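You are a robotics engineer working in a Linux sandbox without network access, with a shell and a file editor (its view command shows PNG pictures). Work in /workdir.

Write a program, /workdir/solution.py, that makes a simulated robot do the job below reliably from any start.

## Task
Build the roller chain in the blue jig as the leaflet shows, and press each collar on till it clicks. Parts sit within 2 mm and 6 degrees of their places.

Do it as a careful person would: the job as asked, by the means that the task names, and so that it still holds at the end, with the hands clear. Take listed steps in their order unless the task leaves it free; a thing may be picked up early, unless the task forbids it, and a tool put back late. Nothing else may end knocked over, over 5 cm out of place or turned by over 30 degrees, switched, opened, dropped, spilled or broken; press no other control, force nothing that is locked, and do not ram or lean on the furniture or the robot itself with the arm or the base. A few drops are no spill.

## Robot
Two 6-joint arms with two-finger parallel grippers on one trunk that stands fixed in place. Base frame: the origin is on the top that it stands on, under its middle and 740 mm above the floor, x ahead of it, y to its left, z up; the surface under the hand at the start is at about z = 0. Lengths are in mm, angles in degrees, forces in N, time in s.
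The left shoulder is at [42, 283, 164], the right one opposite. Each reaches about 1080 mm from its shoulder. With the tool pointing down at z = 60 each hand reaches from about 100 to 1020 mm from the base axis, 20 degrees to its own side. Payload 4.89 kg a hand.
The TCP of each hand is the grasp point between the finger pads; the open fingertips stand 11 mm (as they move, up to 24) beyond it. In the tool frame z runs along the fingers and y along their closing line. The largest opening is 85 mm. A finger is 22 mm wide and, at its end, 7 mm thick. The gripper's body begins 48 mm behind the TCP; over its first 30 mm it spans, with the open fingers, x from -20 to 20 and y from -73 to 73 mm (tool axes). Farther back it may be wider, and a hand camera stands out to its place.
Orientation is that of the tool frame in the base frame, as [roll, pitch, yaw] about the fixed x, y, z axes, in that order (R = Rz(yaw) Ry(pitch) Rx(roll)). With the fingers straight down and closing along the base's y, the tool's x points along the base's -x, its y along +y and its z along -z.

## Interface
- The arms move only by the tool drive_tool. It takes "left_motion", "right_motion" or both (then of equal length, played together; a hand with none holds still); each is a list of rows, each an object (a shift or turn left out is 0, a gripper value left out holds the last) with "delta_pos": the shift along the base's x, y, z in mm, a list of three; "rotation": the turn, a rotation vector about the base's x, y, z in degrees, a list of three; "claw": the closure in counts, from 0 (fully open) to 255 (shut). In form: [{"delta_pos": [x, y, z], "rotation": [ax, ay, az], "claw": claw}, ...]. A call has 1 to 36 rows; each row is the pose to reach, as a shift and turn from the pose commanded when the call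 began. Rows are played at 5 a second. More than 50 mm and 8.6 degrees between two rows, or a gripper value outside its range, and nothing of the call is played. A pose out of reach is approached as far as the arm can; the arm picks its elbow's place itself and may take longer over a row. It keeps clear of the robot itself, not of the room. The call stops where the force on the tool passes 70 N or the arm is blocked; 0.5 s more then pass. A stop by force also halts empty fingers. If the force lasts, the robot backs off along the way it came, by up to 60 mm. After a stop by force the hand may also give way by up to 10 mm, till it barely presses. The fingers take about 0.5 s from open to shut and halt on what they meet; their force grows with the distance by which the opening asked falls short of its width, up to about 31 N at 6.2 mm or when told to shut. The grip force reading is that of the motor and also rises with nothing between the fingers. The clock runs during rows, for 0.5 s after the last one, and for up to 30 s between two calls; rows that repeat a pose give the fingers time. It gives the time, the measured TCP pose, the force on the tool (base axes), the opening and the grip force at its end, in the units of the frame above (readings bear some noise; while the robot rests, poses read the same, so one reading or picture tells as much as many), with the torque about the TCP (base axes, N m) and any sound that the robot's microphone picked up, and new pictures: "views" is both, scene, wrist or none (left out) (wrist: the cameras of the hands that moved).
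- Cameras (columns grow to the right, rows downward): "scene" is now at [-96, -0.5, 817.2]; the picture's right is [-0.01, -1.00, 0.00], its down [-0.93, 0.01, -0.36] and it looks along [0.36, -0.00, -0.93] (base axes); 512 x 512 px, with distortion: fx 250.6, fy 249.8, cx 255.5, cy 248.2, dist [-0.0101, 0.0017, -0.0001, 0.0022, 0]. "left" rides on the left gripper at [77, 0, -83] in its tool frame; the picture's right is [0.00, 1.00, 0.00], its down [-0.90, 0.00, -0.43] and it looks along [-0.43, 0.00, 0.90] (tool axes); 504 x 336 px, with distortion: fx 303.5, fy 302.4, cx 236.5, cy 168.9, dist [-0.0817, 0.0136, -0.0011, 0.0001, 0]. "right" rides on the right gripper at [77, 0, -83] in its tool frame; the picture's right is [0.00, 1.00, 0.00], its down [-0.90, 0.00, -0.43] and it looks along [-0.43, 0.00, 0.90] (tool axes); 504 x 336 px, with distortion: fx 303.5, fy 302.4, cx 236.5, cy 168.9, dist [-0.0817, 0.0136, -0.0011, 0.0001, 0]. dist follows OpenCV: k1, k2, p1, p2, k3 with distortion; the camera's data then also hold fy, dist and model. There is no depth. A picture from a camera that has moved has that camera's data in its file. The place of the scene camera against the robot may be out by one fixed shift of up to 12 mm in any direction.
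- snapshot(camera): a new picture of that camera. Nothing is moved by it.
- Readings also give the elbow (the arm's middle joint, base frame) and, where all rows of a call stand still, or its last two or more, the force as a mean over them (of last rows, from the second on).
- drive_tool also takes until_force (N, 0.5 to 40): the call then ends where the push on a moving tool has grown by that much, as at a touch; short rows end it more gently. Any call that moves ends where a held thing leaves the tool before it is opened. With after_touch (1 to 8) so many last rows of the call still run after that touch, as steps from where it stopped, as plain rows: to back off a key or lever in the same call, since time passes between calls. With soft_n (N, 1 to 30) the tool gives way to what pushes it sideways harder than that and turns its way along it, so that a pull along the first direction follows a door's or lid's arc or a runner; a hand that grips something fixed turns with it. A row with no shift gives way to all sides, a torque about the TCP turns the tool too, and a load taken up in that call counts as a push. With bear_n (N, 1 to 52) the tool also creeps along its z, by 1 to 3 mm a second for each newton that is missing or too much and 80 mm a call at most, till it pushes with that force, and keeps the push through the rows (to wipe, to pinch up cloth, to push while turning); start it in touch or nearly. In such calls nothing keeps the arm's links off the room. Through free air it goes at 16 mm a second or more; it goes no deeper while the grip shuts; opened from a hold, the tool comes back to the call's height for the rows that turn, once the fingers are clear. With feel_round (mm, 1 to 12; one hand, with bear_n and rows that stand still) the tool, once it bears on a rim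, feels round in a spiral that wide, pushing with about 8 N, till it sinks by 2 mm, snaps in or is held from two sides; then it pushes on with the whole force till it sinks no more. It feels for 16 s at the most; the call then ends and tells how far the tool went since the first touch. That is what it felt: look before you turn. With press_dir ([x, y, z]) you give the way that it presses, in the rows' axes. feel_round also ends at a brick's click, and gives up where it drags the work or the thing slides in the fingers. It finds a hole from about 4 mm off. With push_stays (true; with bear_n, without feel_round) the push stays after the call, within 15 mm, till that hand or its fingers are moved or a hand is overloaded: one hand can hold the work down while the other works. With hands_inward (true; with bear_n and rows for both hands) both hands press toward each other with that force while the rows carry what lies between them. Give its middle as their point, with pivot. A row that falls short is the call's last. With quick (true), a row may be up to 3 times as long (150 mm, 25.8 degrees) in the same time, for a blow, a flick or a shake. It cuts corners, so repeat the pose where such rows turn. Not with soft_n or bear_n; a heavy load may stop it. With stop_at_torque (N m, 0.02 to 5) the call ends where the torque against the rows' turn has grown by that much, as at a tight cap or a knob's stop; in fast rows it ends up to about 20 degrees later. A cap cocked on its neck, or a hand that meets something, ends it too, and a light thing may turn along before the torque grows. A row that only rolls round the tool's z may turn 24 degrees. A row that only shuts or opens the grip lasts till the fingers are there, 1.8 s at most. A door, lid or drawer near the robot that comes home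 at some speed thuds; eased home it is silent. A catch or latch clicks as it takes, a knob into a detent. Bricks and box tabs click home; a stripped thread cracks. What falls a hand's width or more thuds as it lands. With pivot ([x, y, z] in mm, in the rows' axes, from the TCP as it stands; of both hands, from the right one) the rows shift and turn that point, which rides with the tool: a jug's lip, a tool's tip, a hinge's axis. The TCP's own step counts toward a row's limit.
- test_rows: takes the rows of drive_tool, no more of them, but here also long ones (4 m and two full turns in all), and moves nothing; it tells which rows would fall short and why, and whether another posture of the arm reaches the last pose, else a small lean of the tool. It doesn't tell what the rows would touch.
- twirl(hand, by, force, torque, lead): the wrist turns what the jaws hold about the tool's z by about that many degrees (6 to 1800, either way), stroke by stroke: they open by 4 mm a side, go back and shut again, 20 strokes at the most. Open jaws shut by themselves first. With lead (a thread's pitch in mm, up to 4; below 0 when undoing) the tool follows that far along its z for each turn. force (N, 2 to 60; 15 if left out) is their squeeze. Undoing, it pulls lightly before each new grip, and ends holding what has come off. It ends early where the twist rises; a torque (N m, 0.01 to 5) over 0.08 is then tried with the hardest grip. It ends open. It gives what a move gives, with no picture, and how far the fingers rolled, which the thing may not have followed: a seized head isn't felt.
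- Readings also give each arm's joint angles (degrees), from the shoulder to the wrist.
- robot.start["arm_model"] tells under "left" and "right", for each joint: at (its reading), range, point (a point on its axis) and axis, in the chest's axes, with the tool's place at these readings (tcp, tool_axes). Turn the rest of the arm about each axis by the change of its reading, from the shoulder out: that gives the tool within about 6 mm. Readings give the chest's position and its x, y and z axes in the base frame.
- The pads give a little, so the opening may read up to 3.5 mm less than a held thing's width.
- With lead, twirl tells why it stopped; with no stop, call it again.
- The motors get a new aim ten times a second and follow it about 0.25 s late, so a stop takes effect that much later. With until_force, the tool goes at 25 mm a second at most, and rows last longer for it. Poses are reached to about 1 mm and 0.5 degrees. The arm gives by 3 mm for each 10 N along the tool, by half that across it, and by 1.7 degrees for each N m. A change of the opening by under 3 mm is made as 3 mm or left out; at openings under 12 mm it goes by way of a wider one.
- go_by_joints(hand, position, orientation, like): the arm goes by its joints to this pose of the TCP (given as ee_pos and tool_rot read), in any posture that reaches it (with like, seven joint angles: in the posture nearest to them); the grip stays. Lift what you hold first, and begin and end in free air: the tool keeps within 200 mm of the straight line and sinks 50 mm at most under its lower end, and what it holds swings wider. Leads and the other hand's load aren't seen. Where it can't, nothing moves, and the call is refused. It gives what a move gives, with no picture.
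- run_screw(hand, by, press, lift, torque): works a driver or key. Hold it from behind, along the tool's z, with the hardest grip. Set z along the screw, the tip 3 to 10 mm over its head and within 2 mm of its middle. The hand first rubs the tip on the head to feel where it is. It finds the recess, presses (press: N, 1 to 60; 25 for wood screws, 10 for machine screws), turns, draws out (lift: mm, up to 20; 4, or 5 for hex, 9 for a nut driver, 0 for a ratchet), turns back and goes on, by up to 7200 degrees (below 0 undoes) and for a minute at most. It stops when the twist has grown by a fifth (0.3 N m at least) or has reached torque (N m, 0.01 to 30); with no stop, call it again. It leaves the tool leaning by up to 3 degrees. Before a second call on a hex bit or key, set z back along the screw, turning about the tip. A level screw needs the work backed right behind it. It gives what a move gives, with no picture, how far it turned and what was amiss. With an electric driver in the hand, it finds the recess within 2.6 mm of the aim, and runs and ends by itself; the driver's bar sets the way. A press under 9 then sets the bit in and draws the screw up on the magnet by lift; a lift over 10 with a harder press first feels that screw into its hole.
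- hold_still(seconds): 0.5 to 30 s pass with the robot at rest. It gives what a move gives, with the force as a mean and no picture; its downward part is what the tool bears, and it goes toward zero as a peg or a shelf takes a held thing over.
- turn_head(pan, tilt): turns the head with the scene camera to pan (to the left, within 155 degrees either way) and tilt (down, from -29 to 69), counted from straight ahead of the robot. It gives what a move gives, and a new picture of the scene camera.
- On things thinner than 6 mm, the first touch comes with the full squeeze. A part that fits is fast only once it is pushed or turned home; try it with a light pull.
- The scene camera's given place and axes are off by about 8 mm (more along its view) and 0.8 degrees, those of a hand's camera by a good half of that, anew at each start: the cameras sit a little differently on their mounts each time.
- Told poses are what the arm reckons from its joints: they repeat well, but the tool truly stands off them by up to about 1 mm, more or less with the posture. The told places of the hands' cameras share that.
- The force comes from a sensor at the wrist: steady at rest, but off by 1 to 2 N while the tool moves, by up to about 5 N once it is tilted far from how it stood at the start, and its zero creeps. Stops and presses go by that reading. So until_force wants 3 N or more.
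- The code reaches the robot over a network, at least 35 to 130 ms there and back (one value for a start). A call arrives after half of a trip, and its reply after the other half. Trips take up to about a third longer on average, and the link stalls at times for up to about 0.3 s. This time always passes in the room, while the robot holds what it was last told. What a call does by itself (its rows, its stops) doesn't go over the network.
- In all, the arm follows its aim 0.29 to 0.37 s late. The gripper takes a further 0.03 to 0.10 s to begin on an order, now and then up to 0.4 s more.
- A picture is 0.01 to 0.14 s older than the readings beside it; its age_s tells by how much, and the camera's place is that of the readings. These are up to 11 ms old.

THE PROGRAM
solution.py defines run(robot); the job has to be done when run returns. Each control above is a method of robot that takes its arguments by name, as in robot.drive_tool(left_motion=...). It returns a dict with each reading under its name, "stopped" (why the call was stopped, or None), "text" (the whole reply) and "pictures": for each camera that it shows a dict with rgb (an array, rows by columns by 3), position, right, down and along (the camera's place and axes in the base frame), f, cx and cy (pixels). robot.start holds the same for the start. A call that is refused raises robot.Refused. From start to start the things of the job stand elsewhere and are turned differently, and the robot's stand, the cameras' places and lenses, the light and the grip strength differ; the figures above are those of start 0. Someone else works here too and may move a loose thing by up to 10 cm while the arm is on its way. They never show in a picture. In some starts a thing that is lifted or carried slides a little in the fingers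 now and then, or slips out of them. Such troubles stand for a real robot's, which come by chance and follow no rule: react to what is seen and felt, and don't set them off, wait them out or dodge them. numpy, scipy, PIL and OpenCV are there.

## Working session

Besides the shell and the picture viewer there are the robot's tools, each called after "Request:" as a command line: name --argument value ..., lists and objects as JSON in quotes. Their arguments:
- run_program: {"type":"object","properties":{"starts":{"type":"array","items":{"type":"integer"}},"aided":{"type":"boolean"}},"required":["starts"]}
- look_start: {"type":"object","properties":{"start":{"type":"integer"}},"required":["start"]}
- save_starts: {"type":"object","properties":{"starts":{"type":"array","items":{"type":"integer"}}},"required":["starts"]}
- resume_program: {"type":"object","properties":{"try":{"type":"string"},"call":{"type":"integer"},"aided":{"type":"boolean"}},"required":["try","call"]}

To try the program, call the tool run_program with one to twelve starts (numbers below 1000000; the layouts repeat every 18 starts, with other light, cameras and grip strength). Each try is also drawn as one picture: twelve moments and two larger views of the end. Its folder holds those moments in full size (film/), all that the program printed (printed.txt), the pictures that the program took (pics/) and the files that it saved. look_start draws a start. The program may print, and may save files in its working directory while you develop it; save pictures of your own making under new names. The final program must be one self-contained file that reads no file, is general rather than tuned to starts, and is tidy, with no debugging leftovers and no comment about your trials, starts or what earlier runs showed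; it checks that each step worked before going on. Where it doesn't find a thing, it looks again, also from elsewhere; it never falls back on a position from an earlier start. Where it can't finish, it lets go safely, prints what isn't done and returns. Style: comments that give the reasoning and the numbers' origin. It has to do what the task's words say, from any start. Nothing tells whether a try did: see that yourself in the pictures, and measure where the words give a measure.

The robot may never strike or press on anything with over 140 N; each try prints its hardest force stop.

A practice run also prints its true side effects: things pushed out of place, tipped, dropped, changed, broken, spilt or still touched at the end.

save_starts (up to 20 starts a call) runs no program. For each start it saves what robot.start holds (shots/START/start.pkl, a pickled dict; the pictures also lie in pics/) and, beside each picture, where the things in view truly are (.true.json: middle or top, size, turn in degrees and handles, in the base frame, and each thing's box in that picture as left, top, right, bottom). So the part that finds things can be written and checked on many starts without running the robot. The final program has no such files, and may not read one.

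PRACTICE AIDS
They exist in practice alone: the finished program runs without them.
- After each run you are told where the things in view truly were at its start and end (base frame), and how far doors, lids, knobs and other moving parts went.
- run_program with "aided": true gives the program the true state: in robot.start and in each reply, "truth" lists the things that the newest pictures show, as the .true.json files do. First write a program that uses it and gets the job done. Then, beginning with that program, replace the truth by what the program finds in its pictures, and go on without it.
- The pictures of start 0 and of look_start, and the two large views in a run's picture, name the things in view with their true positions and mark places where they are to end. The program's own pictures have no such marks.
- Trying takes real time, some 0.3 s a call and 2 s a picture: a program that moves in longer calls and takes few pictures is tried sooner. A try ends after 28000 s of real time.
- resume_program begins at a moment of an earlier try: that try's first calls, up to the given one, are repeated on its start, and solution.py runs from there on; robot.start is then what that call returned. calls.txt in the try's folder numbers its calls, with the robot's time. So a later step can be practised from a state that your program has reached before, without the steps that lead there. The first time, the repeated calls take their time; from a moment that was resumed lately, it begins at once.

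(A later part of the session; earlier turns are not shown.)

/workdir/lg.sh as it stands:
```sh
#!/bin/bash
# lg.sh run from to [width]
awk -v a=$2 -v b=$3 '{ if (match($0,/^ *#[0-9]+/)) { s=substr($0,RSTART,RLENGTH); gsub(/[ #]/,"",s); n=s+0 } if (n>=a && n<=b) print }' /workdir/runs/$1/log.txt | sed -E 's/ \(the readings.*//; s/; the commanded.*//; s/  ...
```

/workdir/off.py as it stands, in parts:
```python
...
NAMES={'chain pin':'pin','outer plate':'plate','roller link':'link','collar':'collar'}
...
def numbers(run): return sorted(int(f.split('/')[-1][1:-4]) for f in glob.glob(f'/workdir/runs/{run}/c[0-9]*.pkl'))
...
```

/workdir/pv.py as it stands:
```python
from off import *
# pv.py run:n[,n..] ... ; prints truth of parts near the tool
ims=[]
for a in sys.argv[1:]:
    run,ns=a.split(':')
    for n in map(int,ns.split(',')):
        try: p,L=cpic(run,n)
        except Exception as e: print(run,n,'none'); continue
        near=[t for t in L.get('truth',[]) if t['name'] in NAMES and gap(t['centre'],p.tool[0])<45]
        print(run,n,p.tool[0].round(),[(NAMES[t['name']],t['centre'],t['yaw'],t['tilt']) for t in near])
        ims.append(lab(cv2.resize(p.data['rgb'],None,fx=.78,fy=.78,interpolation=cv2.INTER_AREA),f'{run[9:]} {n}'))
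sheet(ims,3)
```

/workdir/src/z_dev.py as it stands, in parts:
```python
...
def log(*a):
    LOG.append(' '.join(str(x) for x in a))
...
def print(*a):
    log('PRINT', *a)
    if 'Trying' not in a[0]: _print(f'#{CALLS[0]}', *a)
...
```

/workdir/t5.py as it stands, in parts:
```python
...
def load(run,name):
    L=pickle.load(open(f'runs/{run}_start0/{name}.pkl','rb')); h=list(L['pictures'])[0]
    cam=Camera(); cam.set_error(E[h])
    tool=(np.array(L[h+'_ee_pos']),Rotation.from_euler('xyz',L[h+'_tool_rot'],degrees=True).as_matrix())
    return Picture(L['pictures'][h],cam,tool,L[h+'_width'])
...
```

```bash
cd /workdir && for b in 015 016 017 030 031 032; do for r in runs/${b}_*; do if ! grep -q "^DROPPED" $r/log.txt 2>/dev/null; then grep -B3 -h "RAISED Slipped\|has slid" $r/log.txt 2>/dev/null | grep -E "RAISED|left the tool" | sed -E 's/ \(the readings.*//; s/; the commanded.*//' | cut -c1-125 | sed "s|^|${r:5} |"; fi; done; done | grep -v "take (" | sed -E 's/stopped in row/row/; s/TOUCH//; s/ y0 l0 s1.00//' | head -120
```

```text
015_start36    #115 t301 r n11 [199.3, -30.8, 99.3] y-56 w0.0   PIC row 5 (right hand): the held thing left the tool
015_start36 #115 insert (link[-100.0, 0.0, 28.4]) RAISED Slipped('the part slipped out of the fingers')
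015_start36    #175 t464 l n11 [299.9, -222.0, 92.2] y99 w0.0   PIC row 6 (left hand): the held thing left the tool
015_start36 #175 insert (plate[-50.0, 0.0, 40.4]) RAISED Slipped('the part slipped out of the fingers')
015_start40    #151 t437 l n15 [157.2, -287.7, 96.9] y-92 w0.0   PIC row 3 (left hand): the held thing left the tool
015_start40 #151 insert (plate[50.0, 0.0, 40.4]) RAISED Slipped('the part slipped out of the fingers')
015_start40    #159 t458 l n15 [149.6, -288.1, 97.3] y-90 w0.0   PIC row 3 (left hand): the held thing left the tool
015_start40 #159 insert (plate[50.0, 0.0, 40.4]) RAISED Slipped('the part slipped out of the fingers')
015_start44    #131 t360 l n12 [293.4, -149.3, 91.5] y-82 w0.0   PIC row 9 (left hand): the held thing left the tool
015_start44 #131 insert (plate[-50.0, 0.0, 40.4]) RAISED Slipped('the part slipped out of the fingers')
015_start44    #139 t380 l n13 [252.2, -277.0, 92.2] y-71 w0.0   PIC row 6 (left hand): the held thing left the tool
015_start44 #139 insert (plate[-50.0, 0.0, 40.4]) RAISED Slipped('the part slipped out of the fingers')
015_start46 #127 insert (link[0.0, 0.0, 28.4]) RAISED Slipped("the link isn't on its seat")
015_start46    #170 t445 l n12 [226.4, -429.8, 91.2] y-75 w0.0   PIC row 2 (left hand): the held thing left the tool
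015_start46 #170 insert (plate[-50.0, 0.0, 40.4]) RAISED Slipped('the part slipped out of the fingers')
015_start50    #143 t411 l n12 [275.1, -297.2, 92.4] y-99 w0.0   PIC row 4 (left hand): the held thing left the tool
015_start50 #143 insert (plate[-50.0, 0.0, 40.4]) RAISED Slipped('the part slipped out of the fingers')
030_start73    #121 t362 l n11 [352.2, 54.4, 99.5] y-67 w0.0   PIC row 5 (left hand): the held thing left the tool
030_start73 #121 insert (link[0.0, 0.0, 28.4]) RAISED Slipped('the part slipped out of the fingers')
030_start74 #119 insert (link[0.0, 0.0, 28.4]) RAISED Trouble('the link has slid in the fingers')
030_start83    #199 t550 r n10 [339.7, -427.7, 38.9] y-72 w0.0    row 10 (right hand): the held thing left the tool
030_start83 #199 set_aside () RAISED Slipped('the part slipped out of the fingers')
031_start100 #150 insert (plate[-50.0, 0.0, 40.4]) RAISED Slipped("the plate isn't on its seat")
031_start101    #222 t676 r n15 [396.7, -411.7, 41.6] y-71 w0.0    row 14 (right hand): the held thing left the tool
031_start101 #222 set_aside () RAISED Slipped('the part slipped out of the fingers')
031_start93    #74 t224 r n11 [336.9, -357.2, 92.9] y90 w0.0   PIC row 4 (right hand): the held thing left the tool
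031_start93 #74 insert (plate[-50.0, 0.0, 16.2]) RAISED Slipped('the part slipped out of the fingers')
031_start94    #76 t242 r n15 [328.1, -247.9, 91.9] y-92 w0.0   PIC row 5 (right hand): the held thing left the tool
031_start94 #76 insert (plate[-50.0, 0.0, 16.2]) RAISED Slipped('the part slipped out of the fingers')
031_start94    #100 t310 l n14 [249.5, -234.3, 93.1] y89 w0.0   PIC row 5 (left hand): the held thing left the tool
031_start94 #100 insert (plate[50.0, 0.0, 16.2]) RAISED Slipped('the part slipped out of the fingers')
031_start94 #158 insert (plate[-50.0, 0.0, 40.4]) RAISED Slipped("the plate isn't on its seat")
031_start94    #186 t534 l n15 [197.0, -177.5, 92.2] y-91 w0.0   PIC row 7 (left hand): the held thing left the tool
031_start94 #186 insert (plate[50.0, 0.0, 40.4]) RAISED Slipped('the part slipped out of the fingers')
032_start120 #162 insert (plate[-50.0, 0.0, 40.4]) RAISED Slipped("the plate isn't on its seat")
032_start120    #170 t466 l n13 [333.0, -84.5, 98.0] y67 w0.0    row 5 (left hand): the held thing left the tool
032_start120 #170 set_aside () RAISED Slipped('the part slipped out of the fingers')
032_start121    #138 t497 l n15 [115.4, -115.7, 100.1] y-18 w0.0   PIC row 4 (left hand): the held thing left the tool
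032_start121 #138 insert (link[0.0, 0.0, 28.4]) RAISED Slipped('the part slipped out of the fingers')
032_start121 #158 insert (link[100.0, 0.0, 28.4]) RAISED Trouble('the link has slid in the fingers')
032_start122    #180 t528 l n10 [297.3, -52.2, 95.1] y-90 w0.0   PIC row 7 (left hand): the held thing left the tool
032_start122 #180 insert (collar[-75.0, 0.0, 46.9]) RAISED Slipped('the part slipped out of the fingers')
032_start123 #157 insert (plate[50.0, 0.0, 40.4]) RAISED Slipped("the plate isn't on its seat")
032_start127    #33 t138 r n12 [179.5, 84.2, 80.8] y-90 w0.0    row 9 (right hand): the held thing left the tool
032_start127 #33 set_aside () RAISED Slipped('the part slipped out of the fingers')
032_start128    #33 t141 r n11 [342.2, -133.3, 100.0] y-11 w0.0    row 5 (right hand): the held thing left the tool
032_start128 #33 set_aside () RAISED Slipped('the part slipped out of the fingers')
032_start128    #173 t496 l n15 [177.6, -257.6, 92.7] y-98 w0.0   PIC row 5 (left hand): the held thing left the tool
032_start128 #173 insert (plate[50.0, 0.0, 40.4]) RAISED Slipped('the part slipped out of the fingers')
032_start130    #145 t400 l n20 [341.0, -169.4, 104.5] y98 w0.0    row 12 (left hand): the held thing left the tool
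032_start130 #145 insert (link[100.0, 0.0, 28.4]) RAISED Slipped('the part slipped out of the fingers')
032_start130    #176 t475 l n15 [168.6, -259.0, 91.8] y-92 w0.0   PIC row 5 (left hand): the held thing left the tool
032_start130 #176 insert (plate[50.0, 0.0, 40.4]) RAISED Slipped('the part slipped out of the fingers')
```

```bash
cd /workdir && ./lg.sh 032_start103 226 560 200 | grep -E "measure|nudge|PRINT|look_at" | cut -c1-200 | sed -E 's/G\(([lr])[a-z]+ /G(\1/' | head -50; python3 pv.py 032_start103:228,229,236,237,297,298,343,344
```

```text
#227 look_at (collar[336.1, 226.2, 8.5] y0 s1.00, G(l[340.4, 228.7, 30.1, 210, 0] o27.0 c116 rough), 190) -> (pic, collar[331.2, 220.8, 8.5] y0 s1.00)
#228 look_at (collar[331.2, 220.8, 8.5] y0 s1.00, G(l[331.2, 220.8, 30.1, 210, 0] o27.0 c125 rough), 90.00) -> (pic, collar[330.2, 220.4, 8.5] y0 s1.00)
#228 measure  -> collar[329.9, 220, 8.4] y120 l90 s0.64
#233 nudge (collar[329.9, 220, 8.4] y120 l90 s0.64) -> None
PRINT Trying again, as the collar had to be pushed free.
#235 look_at (collar[317.4, 220, 8.4] y120 l90 s0.64, G(l[307.3, 214.1, 24.8, 210.1, 50] o28.0 c126 rough), 190) -> (pic, collar[321.9, 220.9, 8.5] y0 s1.00)
#236 look_at (collar[321.9, 220.9, 8.5] y0 s1.00, G(l[321.9, 220.9, 30.1, 210, 0] o27.0 c125 rough), 90.00) -> (pic, collar[318.5, 219.4, 8.5] y0 s1.00)
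#236 measure  -> collar[317.1, 218.5, 4.5] y-0 s0.50
PRINT Trying again, as the collar isn't where it was.
#247 look_at (collar[318.8, 218.5, 8.5] y0 s1.00, G(l[318.8, 218.5, 30.1, 180, 0] o27.0 c125 rough), 190) -> (pic, collar[320.1, 221.8, 8.5] y0 s1.00)
#248 look_at (collar[320.1, 221.8, 8.5] y0 s1.00, G(l[320.1, 221.8, 30.1, 150, 0] o27.0 c125 rough), 90.00) -> (pic, collar[318.6, 222.8, 8.5] y0 s1.00)
#248 measure  -> collar[321.5, 221.3, 16.5] y0 s0.93
#256 look_at (collar[388.3, 227.7, 4.5] y0 s1.00, G(l[388.3, 227.7, 26.1, 150, 0] o27.0 c1 E), 190) -> (pic, collar[389.9, 227.1, 8.5] y0 s1.00)
#257 look_at (collar[389.9, 227.1, 8.5] y0 s1.00, G(l[389.9, 227.1, 30.1, 150, 0] o27.0 c120 rough), 90.00) -> (pic, collar[390.4, 226.7, 8.5] y0 s1.00)
#257 measure  -> collar[388.6, 227.5, 4.5] y0 s0.96
#297 look_at (collar[243.4, 126.5, 8.5] y0 s1.00, G(r[243.4, 131.5, 30.1, 90, 0] o27.0 c124 rough), 190) -> (pic, collar[249.7, 125.1, 8.5] y0 s1.00)
#298 look_at (collar[249.7, 125.1, 8.5] y0 s1.00, G(r[249.7, 125.1, 30.1, 150, 0] o27.0 c125 rough), 90.00) -> (pic, collar[249.8, 125.4, 8.5] y0 s1.00)
#298 measure  -> collar[248.2, 125.8, 8.4] y62 l90 s0.69
#303 nudge (collar[248.2, 125.8, 8.4] y62 l90 s0.69) -> None
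PRINT Trying again, as the collar had to be pushed free.
#343 look_at (collar[239.3, 134.5, 8.5] y0 s1.00, G(r[239.3, 134.5, 30.1, 90, 0] o27.0 c114 rough), 190) -> (pic, collar[240.3, 130.6, 8.5] y0 s1.00)
#344 look_at (collar[240.3, 130.6, 8.5] y0 s1.00, G(r[240.3, 130.6, 30.1, 90, 0] o27.0 c125 rough), 90.00) -> (pic, collar[240.3, 130.3, 8.5] y0 s1.00)
#344 measure  -> collar[239.6, 130.7, 8.4] y105 l90 s0.80
#349 nudge (collar[239.6, 130.7, 8.4] y105 l90 s0.80) -> None
PRINT Trying again, as the collar had to be pushed free.
#384 look_at (collar[232.9, 131.7, 8.5] y0 s1.00, G(l[232.9, 131.7, 30.1, 90, 0] o27.0 c117 rough), 190) -> (pic, collar[231.5, 131.7, 8.5] y0 s1.00)
#385 look_at (collar[231.5, 131.7, 8.5] y0 s1.00, G(l[231.5, 131.7, 30.1, 90, 0] o27.0 c117 rough), 90.00) -> (pic, collar[231.6, 131.1, 8.5] y0 s1.00)
#385 measure  -> collar[231.1, 132.4, 8.4] y94 l90 s0.73
#391 nudge (collar[231.1, 132.4, 8.4] y94 l90 s0.73) -> None
PRINT Trying again, as the collar had to be pushed free.
#393 look_at (collar[207.1, 130.7, 8.4] y94 l90 s0.73, G(l[195.4, 129.9, 24.8, 184, 50] o28.0 c128 rough), 190) -> (pic, collar[201.3, 129.5, 8.5] y0 s1.00)
#394 look_at (collar[201.3, 129.5, 8.5] y0 s1.00, G(l[201.3, 129.5, 30.1, 180, 0] o27.0 c125 rough), 90.00) -> (pic, collar[202.1, 129.6, 8.5] y0 s1.00)
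#394 measure  -> collar[199.7, 128.9, 4.5] y0 s0.89
PRINT Trying again, as the fingers met something on the way to the collar.
#398 look_at (collar[199.7, 128.9, 4.5] y0 s0.89, G(l[199.7, 128.9, 26.1, 240, 0] o27.0 c46 E), 190) -> (pic, collar[200.2, 130.9, 8.5] y0 s1.00)
#399 look_at (collar[200.2, 130.9, 8.5] y0 s1.00, G(l[200.2, 130.9, 30.1, 240, 0] o27.0 c125 rough), 90.00) -> (pic, collar[201.7, 130.7, 8.5] y0 s1.00)
#399 measure  -> collar[199.8, 128.9, 4.5] y0 s0.95
#405 nudge (collar[199.8, 128.9, 4.5] y0 s0.95) -> None
PRINT Trying again, as the collar had to be pushed free.
#408 look_at (collar[200.6, 129.1, 8.5] y0 s1.00, G(l[200.6, 129.1, 30.1, 0, 0] o27.0 c125 rough), 190) -> (pic, collar[202.3, 129.5, 8.5] y0 s1.00)
#409 look_at (collar[202.3, 129.5, 8.5] y0 s1.00, G(l[202.3, 129.5, 30.1, 0, 0] o27.0 c125 rough), 90.00) -> (pic, collar[201.5, 130, 8.5] y0 s1.00)
#409 measure  -> collar[203.4, 129.2, 4.5] y0 s0.98
#414 nudge (collar[203.4, 129.2, 4.5] y0 s0.98) -> None
PRINT Trying again, as the collar had to be pushed free.
#416 look_at (collar[215.9, 129.2, 4.5] y0 s0.98, G(l[215.9, 129.2, 26.1, 315, 0] o27.0 c46 E), 190) -> (pic, collar[203.5, 130.6, 8.5] y0 s1.00)
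#417 look_at (collar[203.5, 130.6, 8.5] y0 s1.00, G(l[203.5, 130.6, 30.1, 315, 0] o27.0 c125 rough), 90.00) -> (pic, collar[203.3, 130.3, 8.5] y0 s1.00)
#417 measure  -> collar[204.5, 129.3, 4.5] y0 s0.96
#422 nudge (collar[204.5, 129.3, 4.5] y0 s0.96) -> None
PRINT Trying again, as the collar had to be pushed free.
#424 look_at (collar[217, 129.3, 4.5] y0 s0.96, G(l[217, 129.3, 26.1, 315, 0] o27.0 c46 E), 190) -> (pic, collar[203.6, 130.2, 8.5] y0 s1.00)
032_start103 228 [331. 221.  90.] [('collar', [333.0, 222.0, 17.0], 19.0, 0)]
032_start103 229 none
032_start103 236 [322. 221.  90.] [('collar', [321.0, 221.0, 17.0], 24.0, 0)]
032_start103 237 none
032_start103 297 [243. 126. 190.] [('collar', [248.0, 125.0, 9.0], 154.0, 48)]
032_start103 298 [249. 125.  90.] [('collar', [248.0, 125.0, 9.0], 154.0, 48)]
032_start103 343 [239. 179. 190.] []
032_start103 344 [240. 175.  90.] []
```

View /workdir/v/a.png

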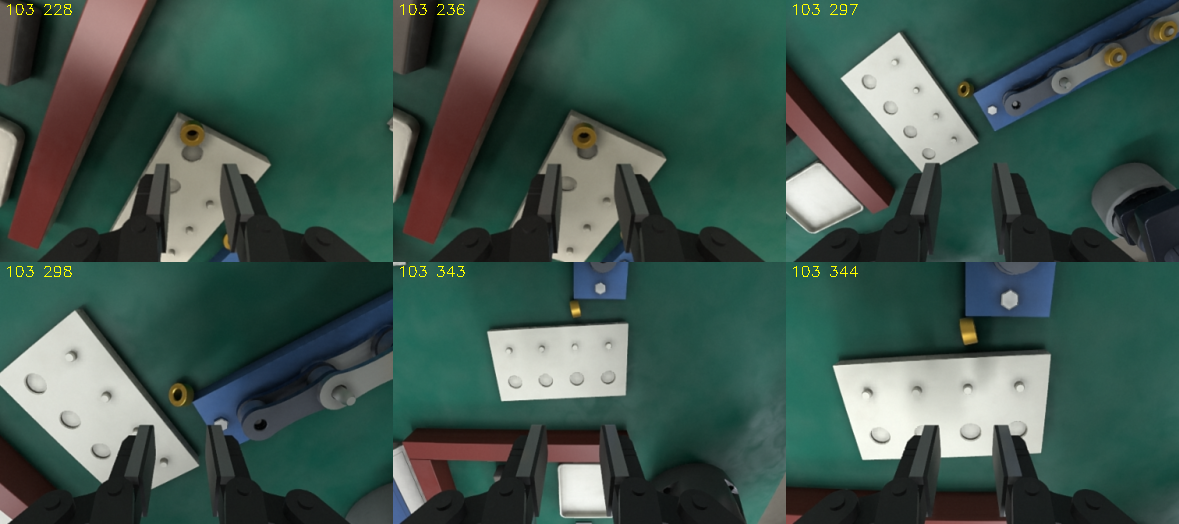

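```bash
cd /workdir && ./lg.sh 032_start103 394 424 200 | grep -v "handiest\|look_at" | cut -c1-170; ./lg.sh 032_start103 425 560 200 | grep -E "measure" | cut -c1-70 | tr '\n' ' '; python3 pv.py 032_start103:394,399,409,417; ls runs/032_start103/s*
```

```text
   #394 t1462 l n5 [201.3, 130.1, 89.4] y180 w28.1   PIC
#394 measure  -> collar[199.7, 128.9, 4.5] y0 s0.89
   #395 t1468 l n16 [199.6, 134.3, 49.3] y-90 w28.1
   #396 t1470 l n7 [199.6, 134.2, 35.6] y-90 w25.9 F[-2, 0.3, 4.1] TOUCH
#396 take (collar[207.1, 130.7, 8.4] y94 l90 s0.73, collar[75, 0, 46.9] y0 s1.00) RAISED Trouble('the fingers met something on the way to the collar')
PRINT Trying again, as the fingers met something on the way to the collar.
   #397 t1471 l n4 [199.7, 134.6, 89.9] y-90 w25.9
   #398 t1474 l n6 [200, 129.1, 189.5] y-120 w25.9   PIC
   #399 t1478 l n6 [200.5, 131.1, 89.9] y-150 w25.9   PIC
#399 measure  -> collar[199.8, 128.9, 4.5] y0 s0.95
   #400 t1485 l n20 [177.5, 129.4, 90] y0 w0.0
   #401 t1488 l n10 [170, 129.4, 48.9] y45 w0.0
   #402 t1490 l n7 [170.2, 128.9, 24.8] y45 w0.0 F[-1.3, 0.6, 0.6]
   #403 t1492 l n12 [181.3, 129.7, 24.4] y45 w0.0 F[-1.7, 0.9, 0.5] TOUCH
   #404 t1493 l n3 [176.2, 128.8, 24.8] y45 w0.0
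   #405 t1494 l n4 [176.1, 128.8, 89.8] y45 w0.0
#405 nudge (collar[199.8, 128.9, 4.5] y0 s0.95) -> None
#405 take (collar[199.7, 128.9, 4.5] y0 s0.89, collar[75, 0, 46.9] y0 s1.00) RAISED Trouble('the collar had to be pushed free')
PRINT Trying again, as the collar had to be pushed free.
   #406 t1496 l n3 [176.1, 128.8, 89.7] y45 w0.0
   #407 t1499 l n8 [119.7, 100, 220.1] y0 w85.1   PIC
   #408 t1504 l n5 [200.4, 149.5, 190] y0 w26.3   PIC
   #409 t1509 l n5 [201.9, 149.8, 90.1] y0 w26.3   PIC
#409 measure  -> collar[203.4, 129.2, 4.5] y0 s0.98
   #410 t1514 l n10 [173.1, 129.3, 48.9] y-45 w0.0
   #411 t1516 l n7 [173.5, 129, 25.3] y-45 w0.0 F[-1.7, 0, 1.3]
   #412 t1517 l n7 [183.4, 129.9, 24.6] y-45 w0.0 F[-0.9, 4.6, 0.7] TOUCH
   #413 t1518 l n3 [180.3, 129.1, 24.8] y-45 w0.0
   #414 t1520 l n4 [180.6, 129, 90.4] y-45 w0.0
#414 nudge (collar[203.4, 129.2, 4.5] y0 s0.98) -> None
#414 take (collar[200.6, 129.1, 8.5] y0 s1.00, collar[75, 0, 46.9] y0 s1.00) RAISED Trouble('the collar had to be pushed free')
PRINT Trying again, as the collar had to be pushed free.
   #415 t1521 l n3 [180.5, 129, 90.3] y-45 w0.0
   #416 t1524 l n5 [216.1, 129.5, 190.3] y-45 w26.6   PIC
   #417 t1528 l n5 [203.8, 110.9, 90.3] y-45 w26.6   PIC
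#417 measure  -> collar[204.5, 129.3, 4.5] y0 s0.96
   #418 t1532 l n5 [174.7, 129.5, 49.2] y-45 w0.0
   #419 t1534 l n7 [174.9, 129.4, 25.1] y-45 w0.0 F[-1.2, 0.2, 1.1]
   #420 t1536 l n7 [183.7, 130.2, 24.8] y-45 w0.0 F[-2.1, 1.8, 0.3] TOUCH
   #421 t1537 l n3 [180.7, 129.6, 24.9] y-45 w0.0
   #422 t1538 l n4 [180.9, 129.4, 90.6] y-45 w0.0
#422 nudge (collar[204.5, 129.3, 4.5] y0 s0.96) -> None
#422 take (collar[215.9, 129.2, 4.5] y0 s0.98, collar[75, 0, 46.9] y0 s1.00) RAISED Trouble('the collar had to be pushed free')
PRINT Trying again, as the collar had to be pushed free.
   #423 t1540 l n3 [180.9, 129.5, 90.5] y-45 w0.0
   #424 t1542 l n5 [217, 129.6, 190.2] y-45 w26.6   PIC
#425 measure  -> collar[204.7, 129.4, 4.5] y0 s0.97 #436 measure  -> collar[204.6, 129.4, 4.5] y0 s0.96 #444 measure  -> collar[204.9, 129.2, 4.5] y0 s0.98 #452 measure  -> collar[204.8, 129.3, 4.5] y0 s0.97 #464 measure  -> collar[205, 129.5, 4.5] y0 s0.96 #486 measure  -> collar[205.1, 129.2, 4.5] y0 s0.91 #503 measure  -> collar[205.7, 129.9, 4.5] y0 s0.99 #513 measure  -> collar[205.4, 129.7, 4.5] y0 s0.96 #524 measure  -> collar[205.5, 129.9, 4.5] y0 s1.00 #537 measure  -> collar[205.5, 130, 4.5] y0 s0.99 032_start103 394 [201. 130.  89.] [('collar', [200.0, 129.0, 5.0], 138.0, 0)]
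032_start103 399 [200. 131.  90.] [('collar', [200.0, 129.0, 5.0], 138.0, 0)]
032_start103 409 [202. 150.  90.] [('collar', [203.0, 129.0, 5.0], 138.0, 0)]
032_start103 417 [204. 111.  90.] [('collar', [205.0, 129.0, 5.0], 139.0, 0)]
runs/032_start103/s036.pkl.gz
runs/032_start103/s040.pkl.gz
runs/032_start103/s107.pkl.gz
runs/032_start103/s233.pkl.gz
runs/032_start103/s236.pkl.gz
runs/032_start103/s303.pkl.gz
runs/032_start103/s349.pkl.gz
runs/032_start103/s391.pkl.gz
runs/032_start103/s396.pkl.gz
runs/032_start103/s405.pkl.gz
runs/032_start103/s414.pkl.gz
runs/032_start103/s422.pkl.gz
runs/032_start103/s430.pkl.gz
runs/032_start103/s441.pkl.gz
runs/032_start103/s449.pkl.gz
runs/032_start103/s457.pkl.gz
runs/032_start103/s469.pkl.gz
runs/032_start103/s491.pkl.gz
runs/032_start103/s509.pkl.gz
runs/032_start103/s518.pkl.gz
runs/032_start103/s530.pkl.gz
runs/032_start103/s543.pkl.gz
runs/032_start103/solution.py
```

View /workdir/v/a.png

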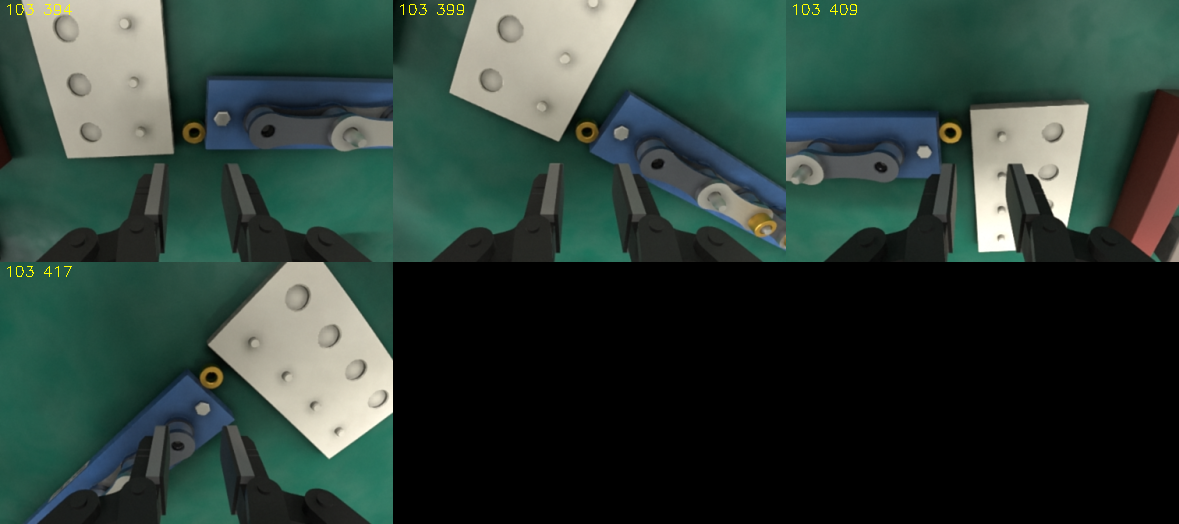

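```bash
cd /workdir && cat off.py
```

```text
import glob,json,pickle,numpy as np,cv2,sys,time
from PIL import Image, ImageDraw
import lib0,data
from scipy.optimize import least_squares
src=''.join(open(f).read() for f in sorted(glob.glob('/workdir/src/[a-z]_*.py')) if not f.endswith('z_dev.py'))
exec(compile(src,'sol','exec'),globals())
np.set_printoptions(precision=2,suppress=True,linewidth=160)
def tool_of(d):
    A=np.array([d['right'],d['down'],d['along']]); R=A.T@CAMERA_AXES
    return d['position']-R@CAMERA_PLACE,R
def pic(path,cam,opening=85.):
    d=lib0.load(path[:-4] if path.endswith('.png') else path); return Picture(d,cam,None if 'scene' in path else tool_of(d),opening)
def draw(p,parts,sc=2,col=None):
    im=cv2.resize(p.data['rgb'],None,fx=sc,fy=sc,interpolation=cv2.INTER_CUBIC)
    for q in parts:
        O=placed(seen_outline(p,q),q.origin,q.axes) if hasattr(q,'kind') else q
        U=(p.pixels(O[:,0])+.5)*sc-.5
        for u in U:
            if 0<=u[0]<im.shape[1]-1 and 0<=u[1]<im.shape[0]-1: im[int(round(u[1])),int(round(u[0]))]=col or (255,0,0)
        if hasattr(q,'kind'): cv2.putText(im,f'{q.kind[:3]} {q.score:.2f}',(int(U[:,0].max()),int(U[:,1].mean())),0,.4,(255,255,0))
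    return im
def sheet(ims,cols,out='/workdir/v/a.png'):
    h=max(i.shape[0] for i in ims); w=max(i.shape[1] for i in ims); W=Image.new('RGB',(w*cols,h*((len(ims)+cols-1)//cols)))
    for k,i in enumerate(ims): W.paste(Image.fromarray(np.ascontiguousarray(i)),(k%cols*w,k//cols*h))
    W.save(out)
def cpic(run,n,hand=None):
    D=pickle.load(open(f'/workdir/runs/{run}/c{n:03d}.pkl','rb')); L=D['L']
    hand=hand or [h for h in L['pictures']][0]
    cam=Camera()
    if hand in D['cams']: cam.__dict__.update(D['cams'][hand])
    if hand=='scene': return Picture(L['pictures'][hand],cam),L
    tool=(np.array(L[hand+'_ee_pos'],float),Rotation.from_euler('xyz',L[hand+'_tool_rot'],degrees=True).as_matrix())
    return Picture(L['pictures'][hand],cam,tool,L[hand+'_width']),L
def lab(im,t):
    im=np.ascontiguousarray(im); cv2.putText(im,str(t),(4,14),0,.5,(255,255,0)); return im
def state(run,n):
    import gzip
    def un(o):
        if type(o) is tuple and len(o)==3 and isinstance(o[0],str) and o[0]=='__obj__':
            x=object.__new__(globals()[o[1]]); x.__dict__.update(un(o[2])); return x
        if isinstance(o,dict): return {k:un(v) for k,v in o.items()}
        if type(o) in (list,tuple): return type(o)(un(v) for v in o)
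        return o
    j=un(pickle.load(gzip.open(f'/workdir/runs/{run}/s{n:03d}.pkl.gz'))); j.arms.bench=j.bench; return j
NAMES={'chain pin':'pin','outer plate':'plate','roller link':'link','collar':'collar'}
def crop(p,c,half=45,sc=2,parts=()):
    u=p.pixels(np.array(c,float)); im=draw(p,parts,sc); x,y=(u*sc).astype(int); h=half*sc
    im=np.pad(im,((h,h),(h,h),(0,0))); return np.ascontiguousarray(im[y:y+2*h,x:x+2*h])
def odd(runs,kind=None):
    for run in runs:
        for f in sorted(glob.glob(f'/workdir/runs/{run}/c[0-9]*.pkl')):
            n=int(f[-7:-4])
            if n<20: continue
            p,L=cpic(run,n)
            if p.tool is None: continue
            for t in L.get('truth',[]):
                if t['name'] in NAMES and 20<t['tilt']<160 and t['centre'][2]<50 and kind in(None,NAMES[t['name']]) and p.shows(np.array([t['centre']],float),15)[0]: yield run,n,p,t
# ---- camera faults for the benchmark, and gains for old runs ----
import os
FAULT=os.environ.get('FAULT','')
def degrade(rgb,seed=0):
    if not FAULT: return rgb
    x=rgb.astype(np.float32)
    for f in FAULT.split(','):
        k,v=f.split('='); v=float(v)
        if k in 'rgb': x[...,'rgb'.index(k)]*=v
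        if k=='e': x*=v
        if k=='s': x=cv2.GaussianBlur(x,(0,0),v)
        if k=='n': x+=np.random.default_rng(seed).normal(0,v,x.shape)
    return x.clip(0,255).round().astype(np.uint8)
def _raw(run,n,hand=None):
    D=pickle.load(open(f'/workdir/runs/{run}/c{n:03d}.pkl','rb')); L=D['L']
    hand=hand or [h for h in L['pictures']][0]
    L['pictures'][hand]['rgb']=degrade(L['pictures'][hand]['rgb'],n)
    cam=Camera()
    if hand in D['cams']: cam.__dict__.update(D['cams'][hand])
    if hand=='scene': return Picture(L['pictures'][hand],cam),L,hand
    tool=(np.array(L[hand+'_ee_pos'],float),Rotation.from_euler('xyz',L[hand+'_tool_rot'],degrees=True).as_matrix())
    return Picture(L['pictures'][hand],cam,tool,L[hand+'_width']),L,hand
def numbers(run): return sorted(int(f.split('/')[-1][1:-4]) for f in glob.glob(f'/workdir/runs/{run}/c[0-9]*.pkl'))
@cache
def first_pictures(run):
    P={}
    last=[int(l.split()[0][1:]) for l in open(f'/workdir/runs/{run}/log.txt') if ' calibrate ' in l]
    for n in numbers(run)[:30]:
        if last and n>last[-1]: break
        p,L,h=_raw(run,n); P.setdefault(h,[]).append(p)
    return {h:ps[:5] for h,ps in P.items()}
@cache
def gains_of(run,hand):
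    ps=first_pictures(run)[hand]; cam=Camera(); cal=pickle.load(open(f'/workdir/runs/{run}/cal.pkl','rb'))
    if hand!='scene': cam.shift,cam.rotation=cal['cams'][hand]['shift'],cal['cams'][hand]['rotation']
    ps=[Picture(p.data,cam,p.tool,p.opening) for p in ps]; balance(ps)
    if hand!='scene':
        face=placed(np.concatenate([segment((-140,y,JIG_TOP),(140,y,JIG_TOP),30) for y in (-18,18)]),*cal['jigs'][hand])[:,0]
        cam.tint=float(np.median(np.concatenate([p.at(p.chroma,face)[p.shows(face)] for p in ps])[:,0]))+.35
    return cam.gains,cam.tint
def cpic(run,n,hand=None):
    p,L,hand=_raw(run,n,hand)
    if 'gains' in Camera().__dict__ and (FAULT or int(run[:3])<18 or hand=='scene'): p.camera.gains,p.camera.tint=gains_of(run,hand)
    return p,L
def job_at(run):
    """A job after its survey, from a stored run."""
    class Stub: start=pickle.load(open('/workdir/shots/0/start.pkl','rb'))
    cal=pickle.load(open(f'/workdir/runs/{run}/cal.pkl','rb')); ns=numbers(run)
    scene,_=cpic(run,ns[0],'scene'); align(scene,cal['jigs']['left'])
    j=Job(Stub); j.bench=j.arms.bench=B=Bench(scene,cal['jigs']['left']); j.jigs=cal['jigs']
    j.cells=B.points[::8,::8]
    first=int(next(l for l in open(f'/workdir/runs/{run}/log.txt') if ' handiest ' in l).split()[0][1:])
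    for n in ns[1:]:
        if n<=first:
            p,L=cpic(run,n)
            if p.tool[0][2]>150: B.note(p)
    j.arms.hand='left'; j.arms.aims['left']=(B.jig[0]+100*UP,tool_axes(make_pose((0,0,0),-90)))
    return j
```

```bash
cd /workdir && cat > t42.py <<'E'
from off import *
import re,collections
rows=collections.defaultdict(list)
for r in sorted(glob.glob('runs/03[012]_*')):
    run=r[5:]; lines=open(r+'/log.txt').read().split('\n')
    for i,l in enumerate(lines):
        m=re.match(r'#(\d+) take .* -> (\w+)\[([-\d., ]+)\] .* E\)$',l)
        if not m: continue
        kind=m[2]; held=np.array([float(x) for x in m[3].split(',')])
        for l2 in lines[i+1:i+4]:
            m2=re.match(r'   #(\d+) .*PIC',l2)
            if m2: break
        if not m2 or 'left the tool' in l2: continue
        L=pickle.load(open(f'{r}/c{int(m2[1]):03d}.pkl','rb'))['L']; h=list(L['pictures'])[0]
        P=np.array(L[h+'_ee_pos']); R=Rotation.from_euler('xyz',L[h+'_tool_rot'],degrees=True).as_matrix()
        ts=[t for t in L['truth'] if NAMES.get(t['name'])==kind and np.linalg.norm(np.array(t['centre'])-P)<45]
        if not ts: rows[kind].append(None); continue
        t=ts[0]; d=(np.array(t['centre'])-P)@R-held
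        rows[kind].append(d)
        if np.linalg.norm(d)>1.9 or 2<t['tilt']<178: print(run,m2[1],kind,d.round(1),t['tilt'],L[h+'_width'])
for k,v in rows.items():
    a=np.array([x for x in v if x is not None]); print(k,len(v),len(a),a.mean(0),a.std(0))
E
python3 t42.py; for x in "031_start100 143 152" "032_start123 149 160" "032_start120 154 172" "032_start128 73 85"; do ./lg.sh $x 150 | grep -v "look_at\|handiest"; echo; done
```

```text
030_start73 110 link [-0.   0.3  3.2] 0 18.5
030_start74 119 link [1.  0.5 2.1] 1 18.4
030_start81 149 link [-0.1  0.6  2.4] 0 18.3
031_start93 29 pin [0.3 0.1 2.1] 1 8.2
032_start122 138 link [0.5 0.7 3.3] 0 18.4
032_start123 63 pin [0.4 0.3 2.2] 0 7.9
032_start123 122 link [ 0.  -0.1  2.7] 0 18.4
032_start124 31 pin [1.7 1.2 0.2] 0 8.1
pin 140 136 [0.14 0.1  0.11] [0.62 0.42 0.47]
plate 138 135 [0.   0.13 0.1 ] [0.51 0.4  0.36]
link 107 103 [0.22 0.06 0.15] [0.56 0.41 0.67]
collar 131 130 [-0.05  0.03 -0.15] [0.46 0.42 0.36]
   #143 t389 l n11 [266.9, -415.5, 189.8] y-75 w31.6   PIC
   #144 t393 l n5 [266.8, -415.6, 90.1] y-75 w31.6   PIC
#144 measure  -> plate[267.1, -416.3, 18.2] y105 s0.94
   #145 t397 l n3 [267, -415.8, 59.4] y-75 w31.6
   #146 t398 l n6 [266.8, -416, 40.4] y-75 w31.6 F[-0.5, 0.2, 0.1]
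   #147 t400 l n4 [266.8, -416, 40.5] y-75 w18.3
#147 take (plate[266.9, -415.6, 18.1] y-75 s0.98, plate[-50, 0, 40.4] y0 s1.00) -> plate[-0.4, 0, 22.3] y-0 l180 s0.94 G(left [267.1, -416.3, 39.8, 28
   #148 t403 l n12 [264.3, -189.6, 92.7] y-90 w0.0  TOUCH PIC stopped in row 12 (left hand): the held thing left the tool
   #149 t404 l n3 [264.3, -189.8, 92.7] y-90 w0.0
   #150 t406 l n3 [264.4, -189.6, 90] y-90 w30.7   PIC
#150 sits (plate[-50, 0, 40.4] y0 s1.00) -> False
#150 insert (plate[-50, 0, 40.4] y0 s1.00) RAISED Slipped("the plate isn't on its seat")
PRINT Trying again, as the plate isn't on its seat.
   #151 t407 l n3 [264.4, -189.6, 90.1] y-90 w30.7
   #152 t409 l n5 [260, -195.7, 220.8] y-90 w85.3   PIC

   #149 t434 l n3 [265.4, -140.4, 90.1] y-90 w31.2   PIC
#149 sits (plate[-50, 0, 40.4] y0 s1.00) -> True
#149 insert (plate[-50, 0, 40.4] y0 s1.00) -> None
   #150 t436 l n8 [218.5, -352.8, 189.6] y-124 w31.2   PIC
   #151 t439 l n4 [219.2, -353.2, 119.7] y-124 w31.2   PIC
#151 measure  -> plate[219, -353, 18.2] y-124 s0.96
   #152 t443 l n5 [219.2, -353.4, 58.7] y-124 w31.2
   #153 t445 l n6 [219.2, -353.5, 39.7] y-124 w31.2 F[0, -1.3, 1.5]
   #154 t447 l n4 [219.2, -353.3, 40.5] y-124 w18.4
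#154 take (plate[218.8, -352.9, 18.1] y-124 s0.90, plate[50, 0, 40.4] y0 s1.00) -> plate[0, 0, 22.4] y180 l180 s0.96 G(left [219, -353, 39.8, -124, -0
   #155 t450 l n15 [261.2, -63.9, 92.9] y-93 w0.0  TOUCH PIC stopped in row 13 (left hand): the held thing left the tool
   #156 t451 l n3 [261.2, -63.9, 92.9] y-93 w0.0
   #157 t452 l n3 [264.8, -40.2, 89.6] y-90 w30.8   PIC
#157 sits (plate[50, 0, 40.4] y0 s1.00) -> False
#157 insert (plate[50, 0, 40.4] y0 s1.00) RAISED Slipped("the plate isn't on its seat")
PRINT Trying again, as the plate isn't on its seat.
   #158 t454 l n3 [264.8, -40.2, 89.6] y-90 w30.8
   #159 t456 l n5 [259.7, -11.7, 219.9] y-90 w85.2   PIC
#159 check_pins () -> None
   #160 t460 l n5 [195.9, -104.4, 190.1] y-78 w31.2   PIC

   #154 t426 l n3 [264.1, 10.1, 89.8] y90 w31.7   PIC
#154 sits (link[100, 0, 28.4] y0 s1.00) -> True
#154 insert (link[100, 0, 28.4] y0 s1.00) -> None
   #155 t429 l n10 [206.5, -302.6, 190.1] y81 w31.7   PIC
   #156 t433 l n5 [206.8, -302.7, 89.9] y81 w31.7   PIC
#156 measure  -> plate[206.7, -302.8, 18.2] y80 s0.99
   #157 t436 l n3 [206.7, -302.7, 59.1] y81 w31.7
   #158 t438 l n6 [206.7, -302.5, 40] y81 w31.7 F[-1, -0.5, 0.3]
   #159 t439 l n4 [206.7, -302.5, 40.1] y81 w18.4
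#159 take (plate[206.7, -302.9, 18.2] y81 s0.99, plate[-50, 0, 40.4] y0 s1.00) -> plate[0.4, 0, 21.9] y-180 l180 s0.99 G(left [206.7, -302.8, 39.8, 80
   #160 t442 l n10 [264.6, -139.3, 92.3] y90 w0.0  TOUCH PIC stopped in row 10 (left hand): the held thing left the tool
   #161 t443 l n3 [264.7, -139.3, 92.4] y90 w0.0
   #162 t444 l n3 [264.6, -139.4, 90.1] y90 w30.8   PIC
#162 sits (plate[-50, 0, 40.4] y0 s1.00) -> False
#162 insert (plate[-50, 0, 40.4] y0 s1.00) RAISED Slipped("the plate isn't on its seat")
PRINT Trying again, as the plate isn't on its seat.
   #163 t446 l n3 [264.6, -139.4, 90.1] y90 w30.8
   #164 t448 l n5 [260, -139.7, 220] y90 w85.1   PIC
   #165 t452 l n5 [316.6, -121, 190.3] y67 w31.1   PIC
   #166 t456 l n5 [316.7, -121.1, 90] y67 w31.1   PIC
#166 measure  -> plate[317, -121.2, 2.2] y-113 s0.99
   #167 t461 l n6 [327, -98, 43.2] y67 w31.1
   #168 t462 l n6 [326.8, -97.9, 24.2] y67 w31.1 F[-1, -1, 0]
   #169 t464 l n4 [326.7, -97.7, 24.7] y67 w23.9
#169 take (plate[316.8, -121, 2.2] y-113 s0.99, None) -> plate[23.5, 0, 24.6] y-0 l175 s0.99 G(left [326.9, -98, 24.2, 66.9, 5] o33.0 c57 rough)
   #170 t466 l n13 [333, -84.5, 98] y67 w0.0  TOUCH  stopped in row 5 (left hand): the held thing left the tool
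#170 set_aside () RAISED Slipped('the part slipped out of the fingers')
PRINT Trying again, as the part slipped out of the fingers.
   #171 t467 l n3 [333, -84.5, 98] y67 w0.0
   #172 t469 l n5 [329.5, -75.9, 219.8] y45 w85.1   PIC
#172 check_pins () -> None

   #73 t250 r n4 [413.2, -39.8, 48.4] y150 w8.0
#73 take (pin[412.7, -39.7, 22.2] y0 s1.00, pin[25, 0, 32.3] y0 s1.00) -> pin[-0.6, 0, 26.3] y-30 l180 s1.00 G(right [412.6, -39.6, 48.3, 150, 0] o24.
   #74 t252 r n10 [265.4, -15.4, 116.3] y150 w8.0   PIC
#74 has_slid () -> False
   #75 t254 r n4 [265.5, -15, 67.4] y150 w8.0
   #76 t256 r n6 [265.7, -14.6, 61.3] y150 w8.0 F[-0.7, 0.2, 0.7] TOUCH
   #77 t257 r n3 [265.6, -15.1, 67.6] y150 w8.0
   #78 t258 r n3 [265.2, -15.8, 67.3] y150 w8.0
   #79 t260 r n6 [266.2, -14.9, 61.8] y150 w8.0 F[-0.9, 0.4, 0.6] TOUCH
   #80 t261 r n3 [265.6, -15.3, 67.3] y150 w8.0
   #81 t262 r n3 [264.7, -14.7, 67.2] y150 w8.0
   #82 t264 r n6 [264.8, -14.4, 58.1] y150 w8.0 F[0.6, 0.2, 1.2] TOUCH
   #83 t266 r n4 [264.8, -14.4, 58.1] y150 w23.6
   #84 t267 r n3 [264.6, -14.8, 90] y150 w23.6
   #85 t268 r n3 [265.7, -14.9, 90.2] y150 w23.6   PIC
#85 sits (pin[25, 0, 32.3] y0 s1.00) -> True
#85 insert (pin[25, 0, 32.3] y0 s1.00) -> None
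```

```bash
cd /workdir && python3 - <<'E'
from off import *
import collections
seen=collections.defaultdict(set)
for r in sorted(glob.glob('runs/03[012]_*')):
    run=r[5:]; ns=numbers(run); first={}; last={}
    for n in ns[1:12]+ns[-12:]:
        L=pickle.load(open(f'{r}/c{n:03d}.pkl','rb'))['L']
        for t in L['truth']:
            if t['name'] in('plate rest','white pin board'):
                first.setdefault(t['name'],t); last[t['name']]=t
                seen[t['name']].add(str(t.get('size')))
    print(run,[(k[:5],first[k]['centre'],first[k]['yaw'],(np.array(last[k]['centre'])-first[k]['centre']).tolist() if last[k]['centre']!=first[k]['centre'] else '') for k in sorted(first)])
print(seen); print(first)
E
```

```text
030_start72 [('plate', [338.0, -282.0, 8.0], -77.0, ''), ('white', [315.0, 205.0, 9.0], -90.0, '')]
030_start73 [('plate', [290.0, -297.0, 8.0], -82.0, ''), ('white', [315.0, 205.0, 9.0], -90.0, '')]
030_start74 [('plate', [230.0, -305.0, 8.0], -99.0, ''), ('white', [315.0, 205.0, 9.0], -90.0, '')]
030_start75 [('plate', [280.0, -380.0, 8.0], -90.0, ''), ('white', [315.0, 105.0, 9.0], -90.0, '')]
030_start76 [('plate', [224.0, -291.0, 8.0], -92.0, ''), ('white', [315.0, 205.0, 9.0], -90.0, '')]
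030_start77 [('plate', [296.0, -410.0, 8.0], -100.0, ''), ('white', [315.0, 105.0, 9.0], -90.0, '')]
030_start78 [('plate', [251.0, -352.0, 8.0], -94.0, ''), ('white', [315.0, 155.0, 9.0], -90.0, '')]
030_start79 [('plate', [413.0, -278.0, 8.0], -72.0, ''), ('white', [315.0, 205.0, 9.0], -90.0, [0.0, 1.0, 0.0])]
030_start80 [('plate', [305.0, -330.0, 8.0], -63.0, ''), ('white', [315.0, 205.0, 9.0], -90.0, '')]
030_start81 [('plate', [325.0, -285.0, 8.0], -90.0, ''), ('white', [315.0, 205.0, 9.0], -90.0, '')]
030_start82 [('plate', [289.0, -410.0, 8.0], -75.0, ''), ('white', [315.0, 105.0, 9.0], -90.0, '')]
030_start83 [('plate', [306.0, -539.0, 8.0], -71.0, [1.0, 0.0, 0.0]), ('white', [315.0, 5.0, 9.0], -90.0, '')]
031_start100 [('plate', [289.0, -410.0, 8.0], -75.0, ''), ('white', [315.0, 105.0, 9.0], -90.0, '')]
031_start101 [('plate', [306.0, -539.0, 8.0], -71.0, [1.0, 0.0, 0.0]), ('white', [315.0, 5.0, 9.0], -90.0, '')]
031_start103 [('plate', [272.0, -282.0, 8.0], -76.0, ''), ('white', [263.0, 192.0, 9.0], -88.0, '')]
031_start119 [('plate', [306.0, -539.0, 8.0], -71.0, [1.0, 0.0, 0.0]), ('white', [315.0, 5.0, 9.0], -90.0, '')]
031_start84 [('plate', [229.0, -306.0, 8.0], -100.0, ''), ('white', [315.0, 155.0, 9.0], -90.0, '')]
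031_start85 [('plate', [272.0, -282.0, 8.0], -76.0, ''), ('white', [263.0, 192.0, 9.0], -88.0, [-22.0, 3.0, 0.0])]
031_start86 [('plate', [211.0, -308.0, 8.0], -100.0, ''), ('white', [315.0, 205.0, 9.0], -90.0, '')]
031_start87 [('plate', [274.0, -390.0, 8.0], -124.0, [-1.0, 0.0, 0.0]), ('white', [315.0, 155.0, 9.0], -90.0, '')]
031_start88 [('plate', [316.0, -333.0, 8.0], -61.0, ''), ('white', [315.0, 205.0, 9.0], -90.0, '')]
031_start89 [('plate', [279.0, -274.0, 8.0], -70.0, ''), ('white', [315.0, 205.0, 9.0], -90.0, '')]
031_start93 [('plate', [280.0, -380.0, 8.0], -90.0, ''), ('white', [315.0, 105.0, 9.0], -90.0, '')]
031_start94 [('plate', [224.0, -291.0, 8.0], -92.0, ''), ('white', [315.0, 205.0, 9.0], -90.0, '')]
032_start103 [('plate', [272.0, -282.0, 8.0], -76.0, ''), ('white', [263.0, 192.0, 9.0], -88.0, [-6.0, -1.0, 0.0])]
032_start120 [('plate', [229.0, -306.0, 8.0], -100.0, ''), ('white', [315.0, 155.0, 9.0], -90.0, '')]
032_start121 [('plate', [272.0, -282.0, 8.0], -76.0, [1.0, 0.0, 0.0]), ('white', [263.0, 192.0, 9.0], -88.0, [-11.0, -3.0, 0.0])]
032_start122 [('plate', [211.0, -308.0, 8.0], -100.0, ''), ('white', [315.0, 205.0, 9.0], -90.0, '')]
032_start123 [('plate', [274.0, -390.0, 8.0], -124.0, ''), ('white', [315.0, 155.0, 9.0], -90.0, '')]
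032_start124 [('plate', [316.0, -333.0, 8.0], -61.0, ''), ('white', [315.0, 205.0, 9.0], -90.0, '')]
032_start125 [('plate', [279.0, -274.0, 8.0], -70.0, ''), ('white', [315.0, 205.0, 9.0], -90.0, '')]
032_start126 [('plate', [338.0, -282.0, 8.0], -77.0, ''), ('white', [315.0, 205.0, 9.0], -90.0, '')]
032_start127 [('plate', [290.0, -297.0, 8.0], -82.0, ''), ('white', [315.0, 205.0, 9.0], -90.0, '')]
032_start128 [('plate', [230.0, -305.0, 8.0], -99.0, [31.0, 42.0, 0.0]), ('white', [315.0, 205.0, 9.0], -90.0, '')]
032_start129 [('plate', [280.0, -380.0, 8.0], -90.0, ''), ('white', [315.0, 105.0, 9.0], -90.0, '')]
032_start130 [('plate', [224.0, -291.0, 8.0], -92.0, [0.0, 1.0, 0.0]), ('white', [315.0, 205.0, 9.0], -90.0, '')]
defaultdict(<class 'set'>, {'white pin board': {'[84.0, 150.0, 17.0]'}, 'plate rest': {'[84.0, 176.0, 16.0]'}})
{'white pin board': {'name': 'white pin board', 'centre': [315.0, 205.0, 9.0], 'size': [84.0, 150.0, 17.0], 'yaw': -90.0, 'tilt': 0, 'foot_top_z': [0.0, 17.0]}, 'plate rest': {'name': 'plate rest', 'centre': [224.0, -291.0, 8.0], 'size': [84.0, 176.0, 16.0], 'yaw': -92.0, 'tilt': 0, 'foot_top_z': [0.0, 16.0]}}
```

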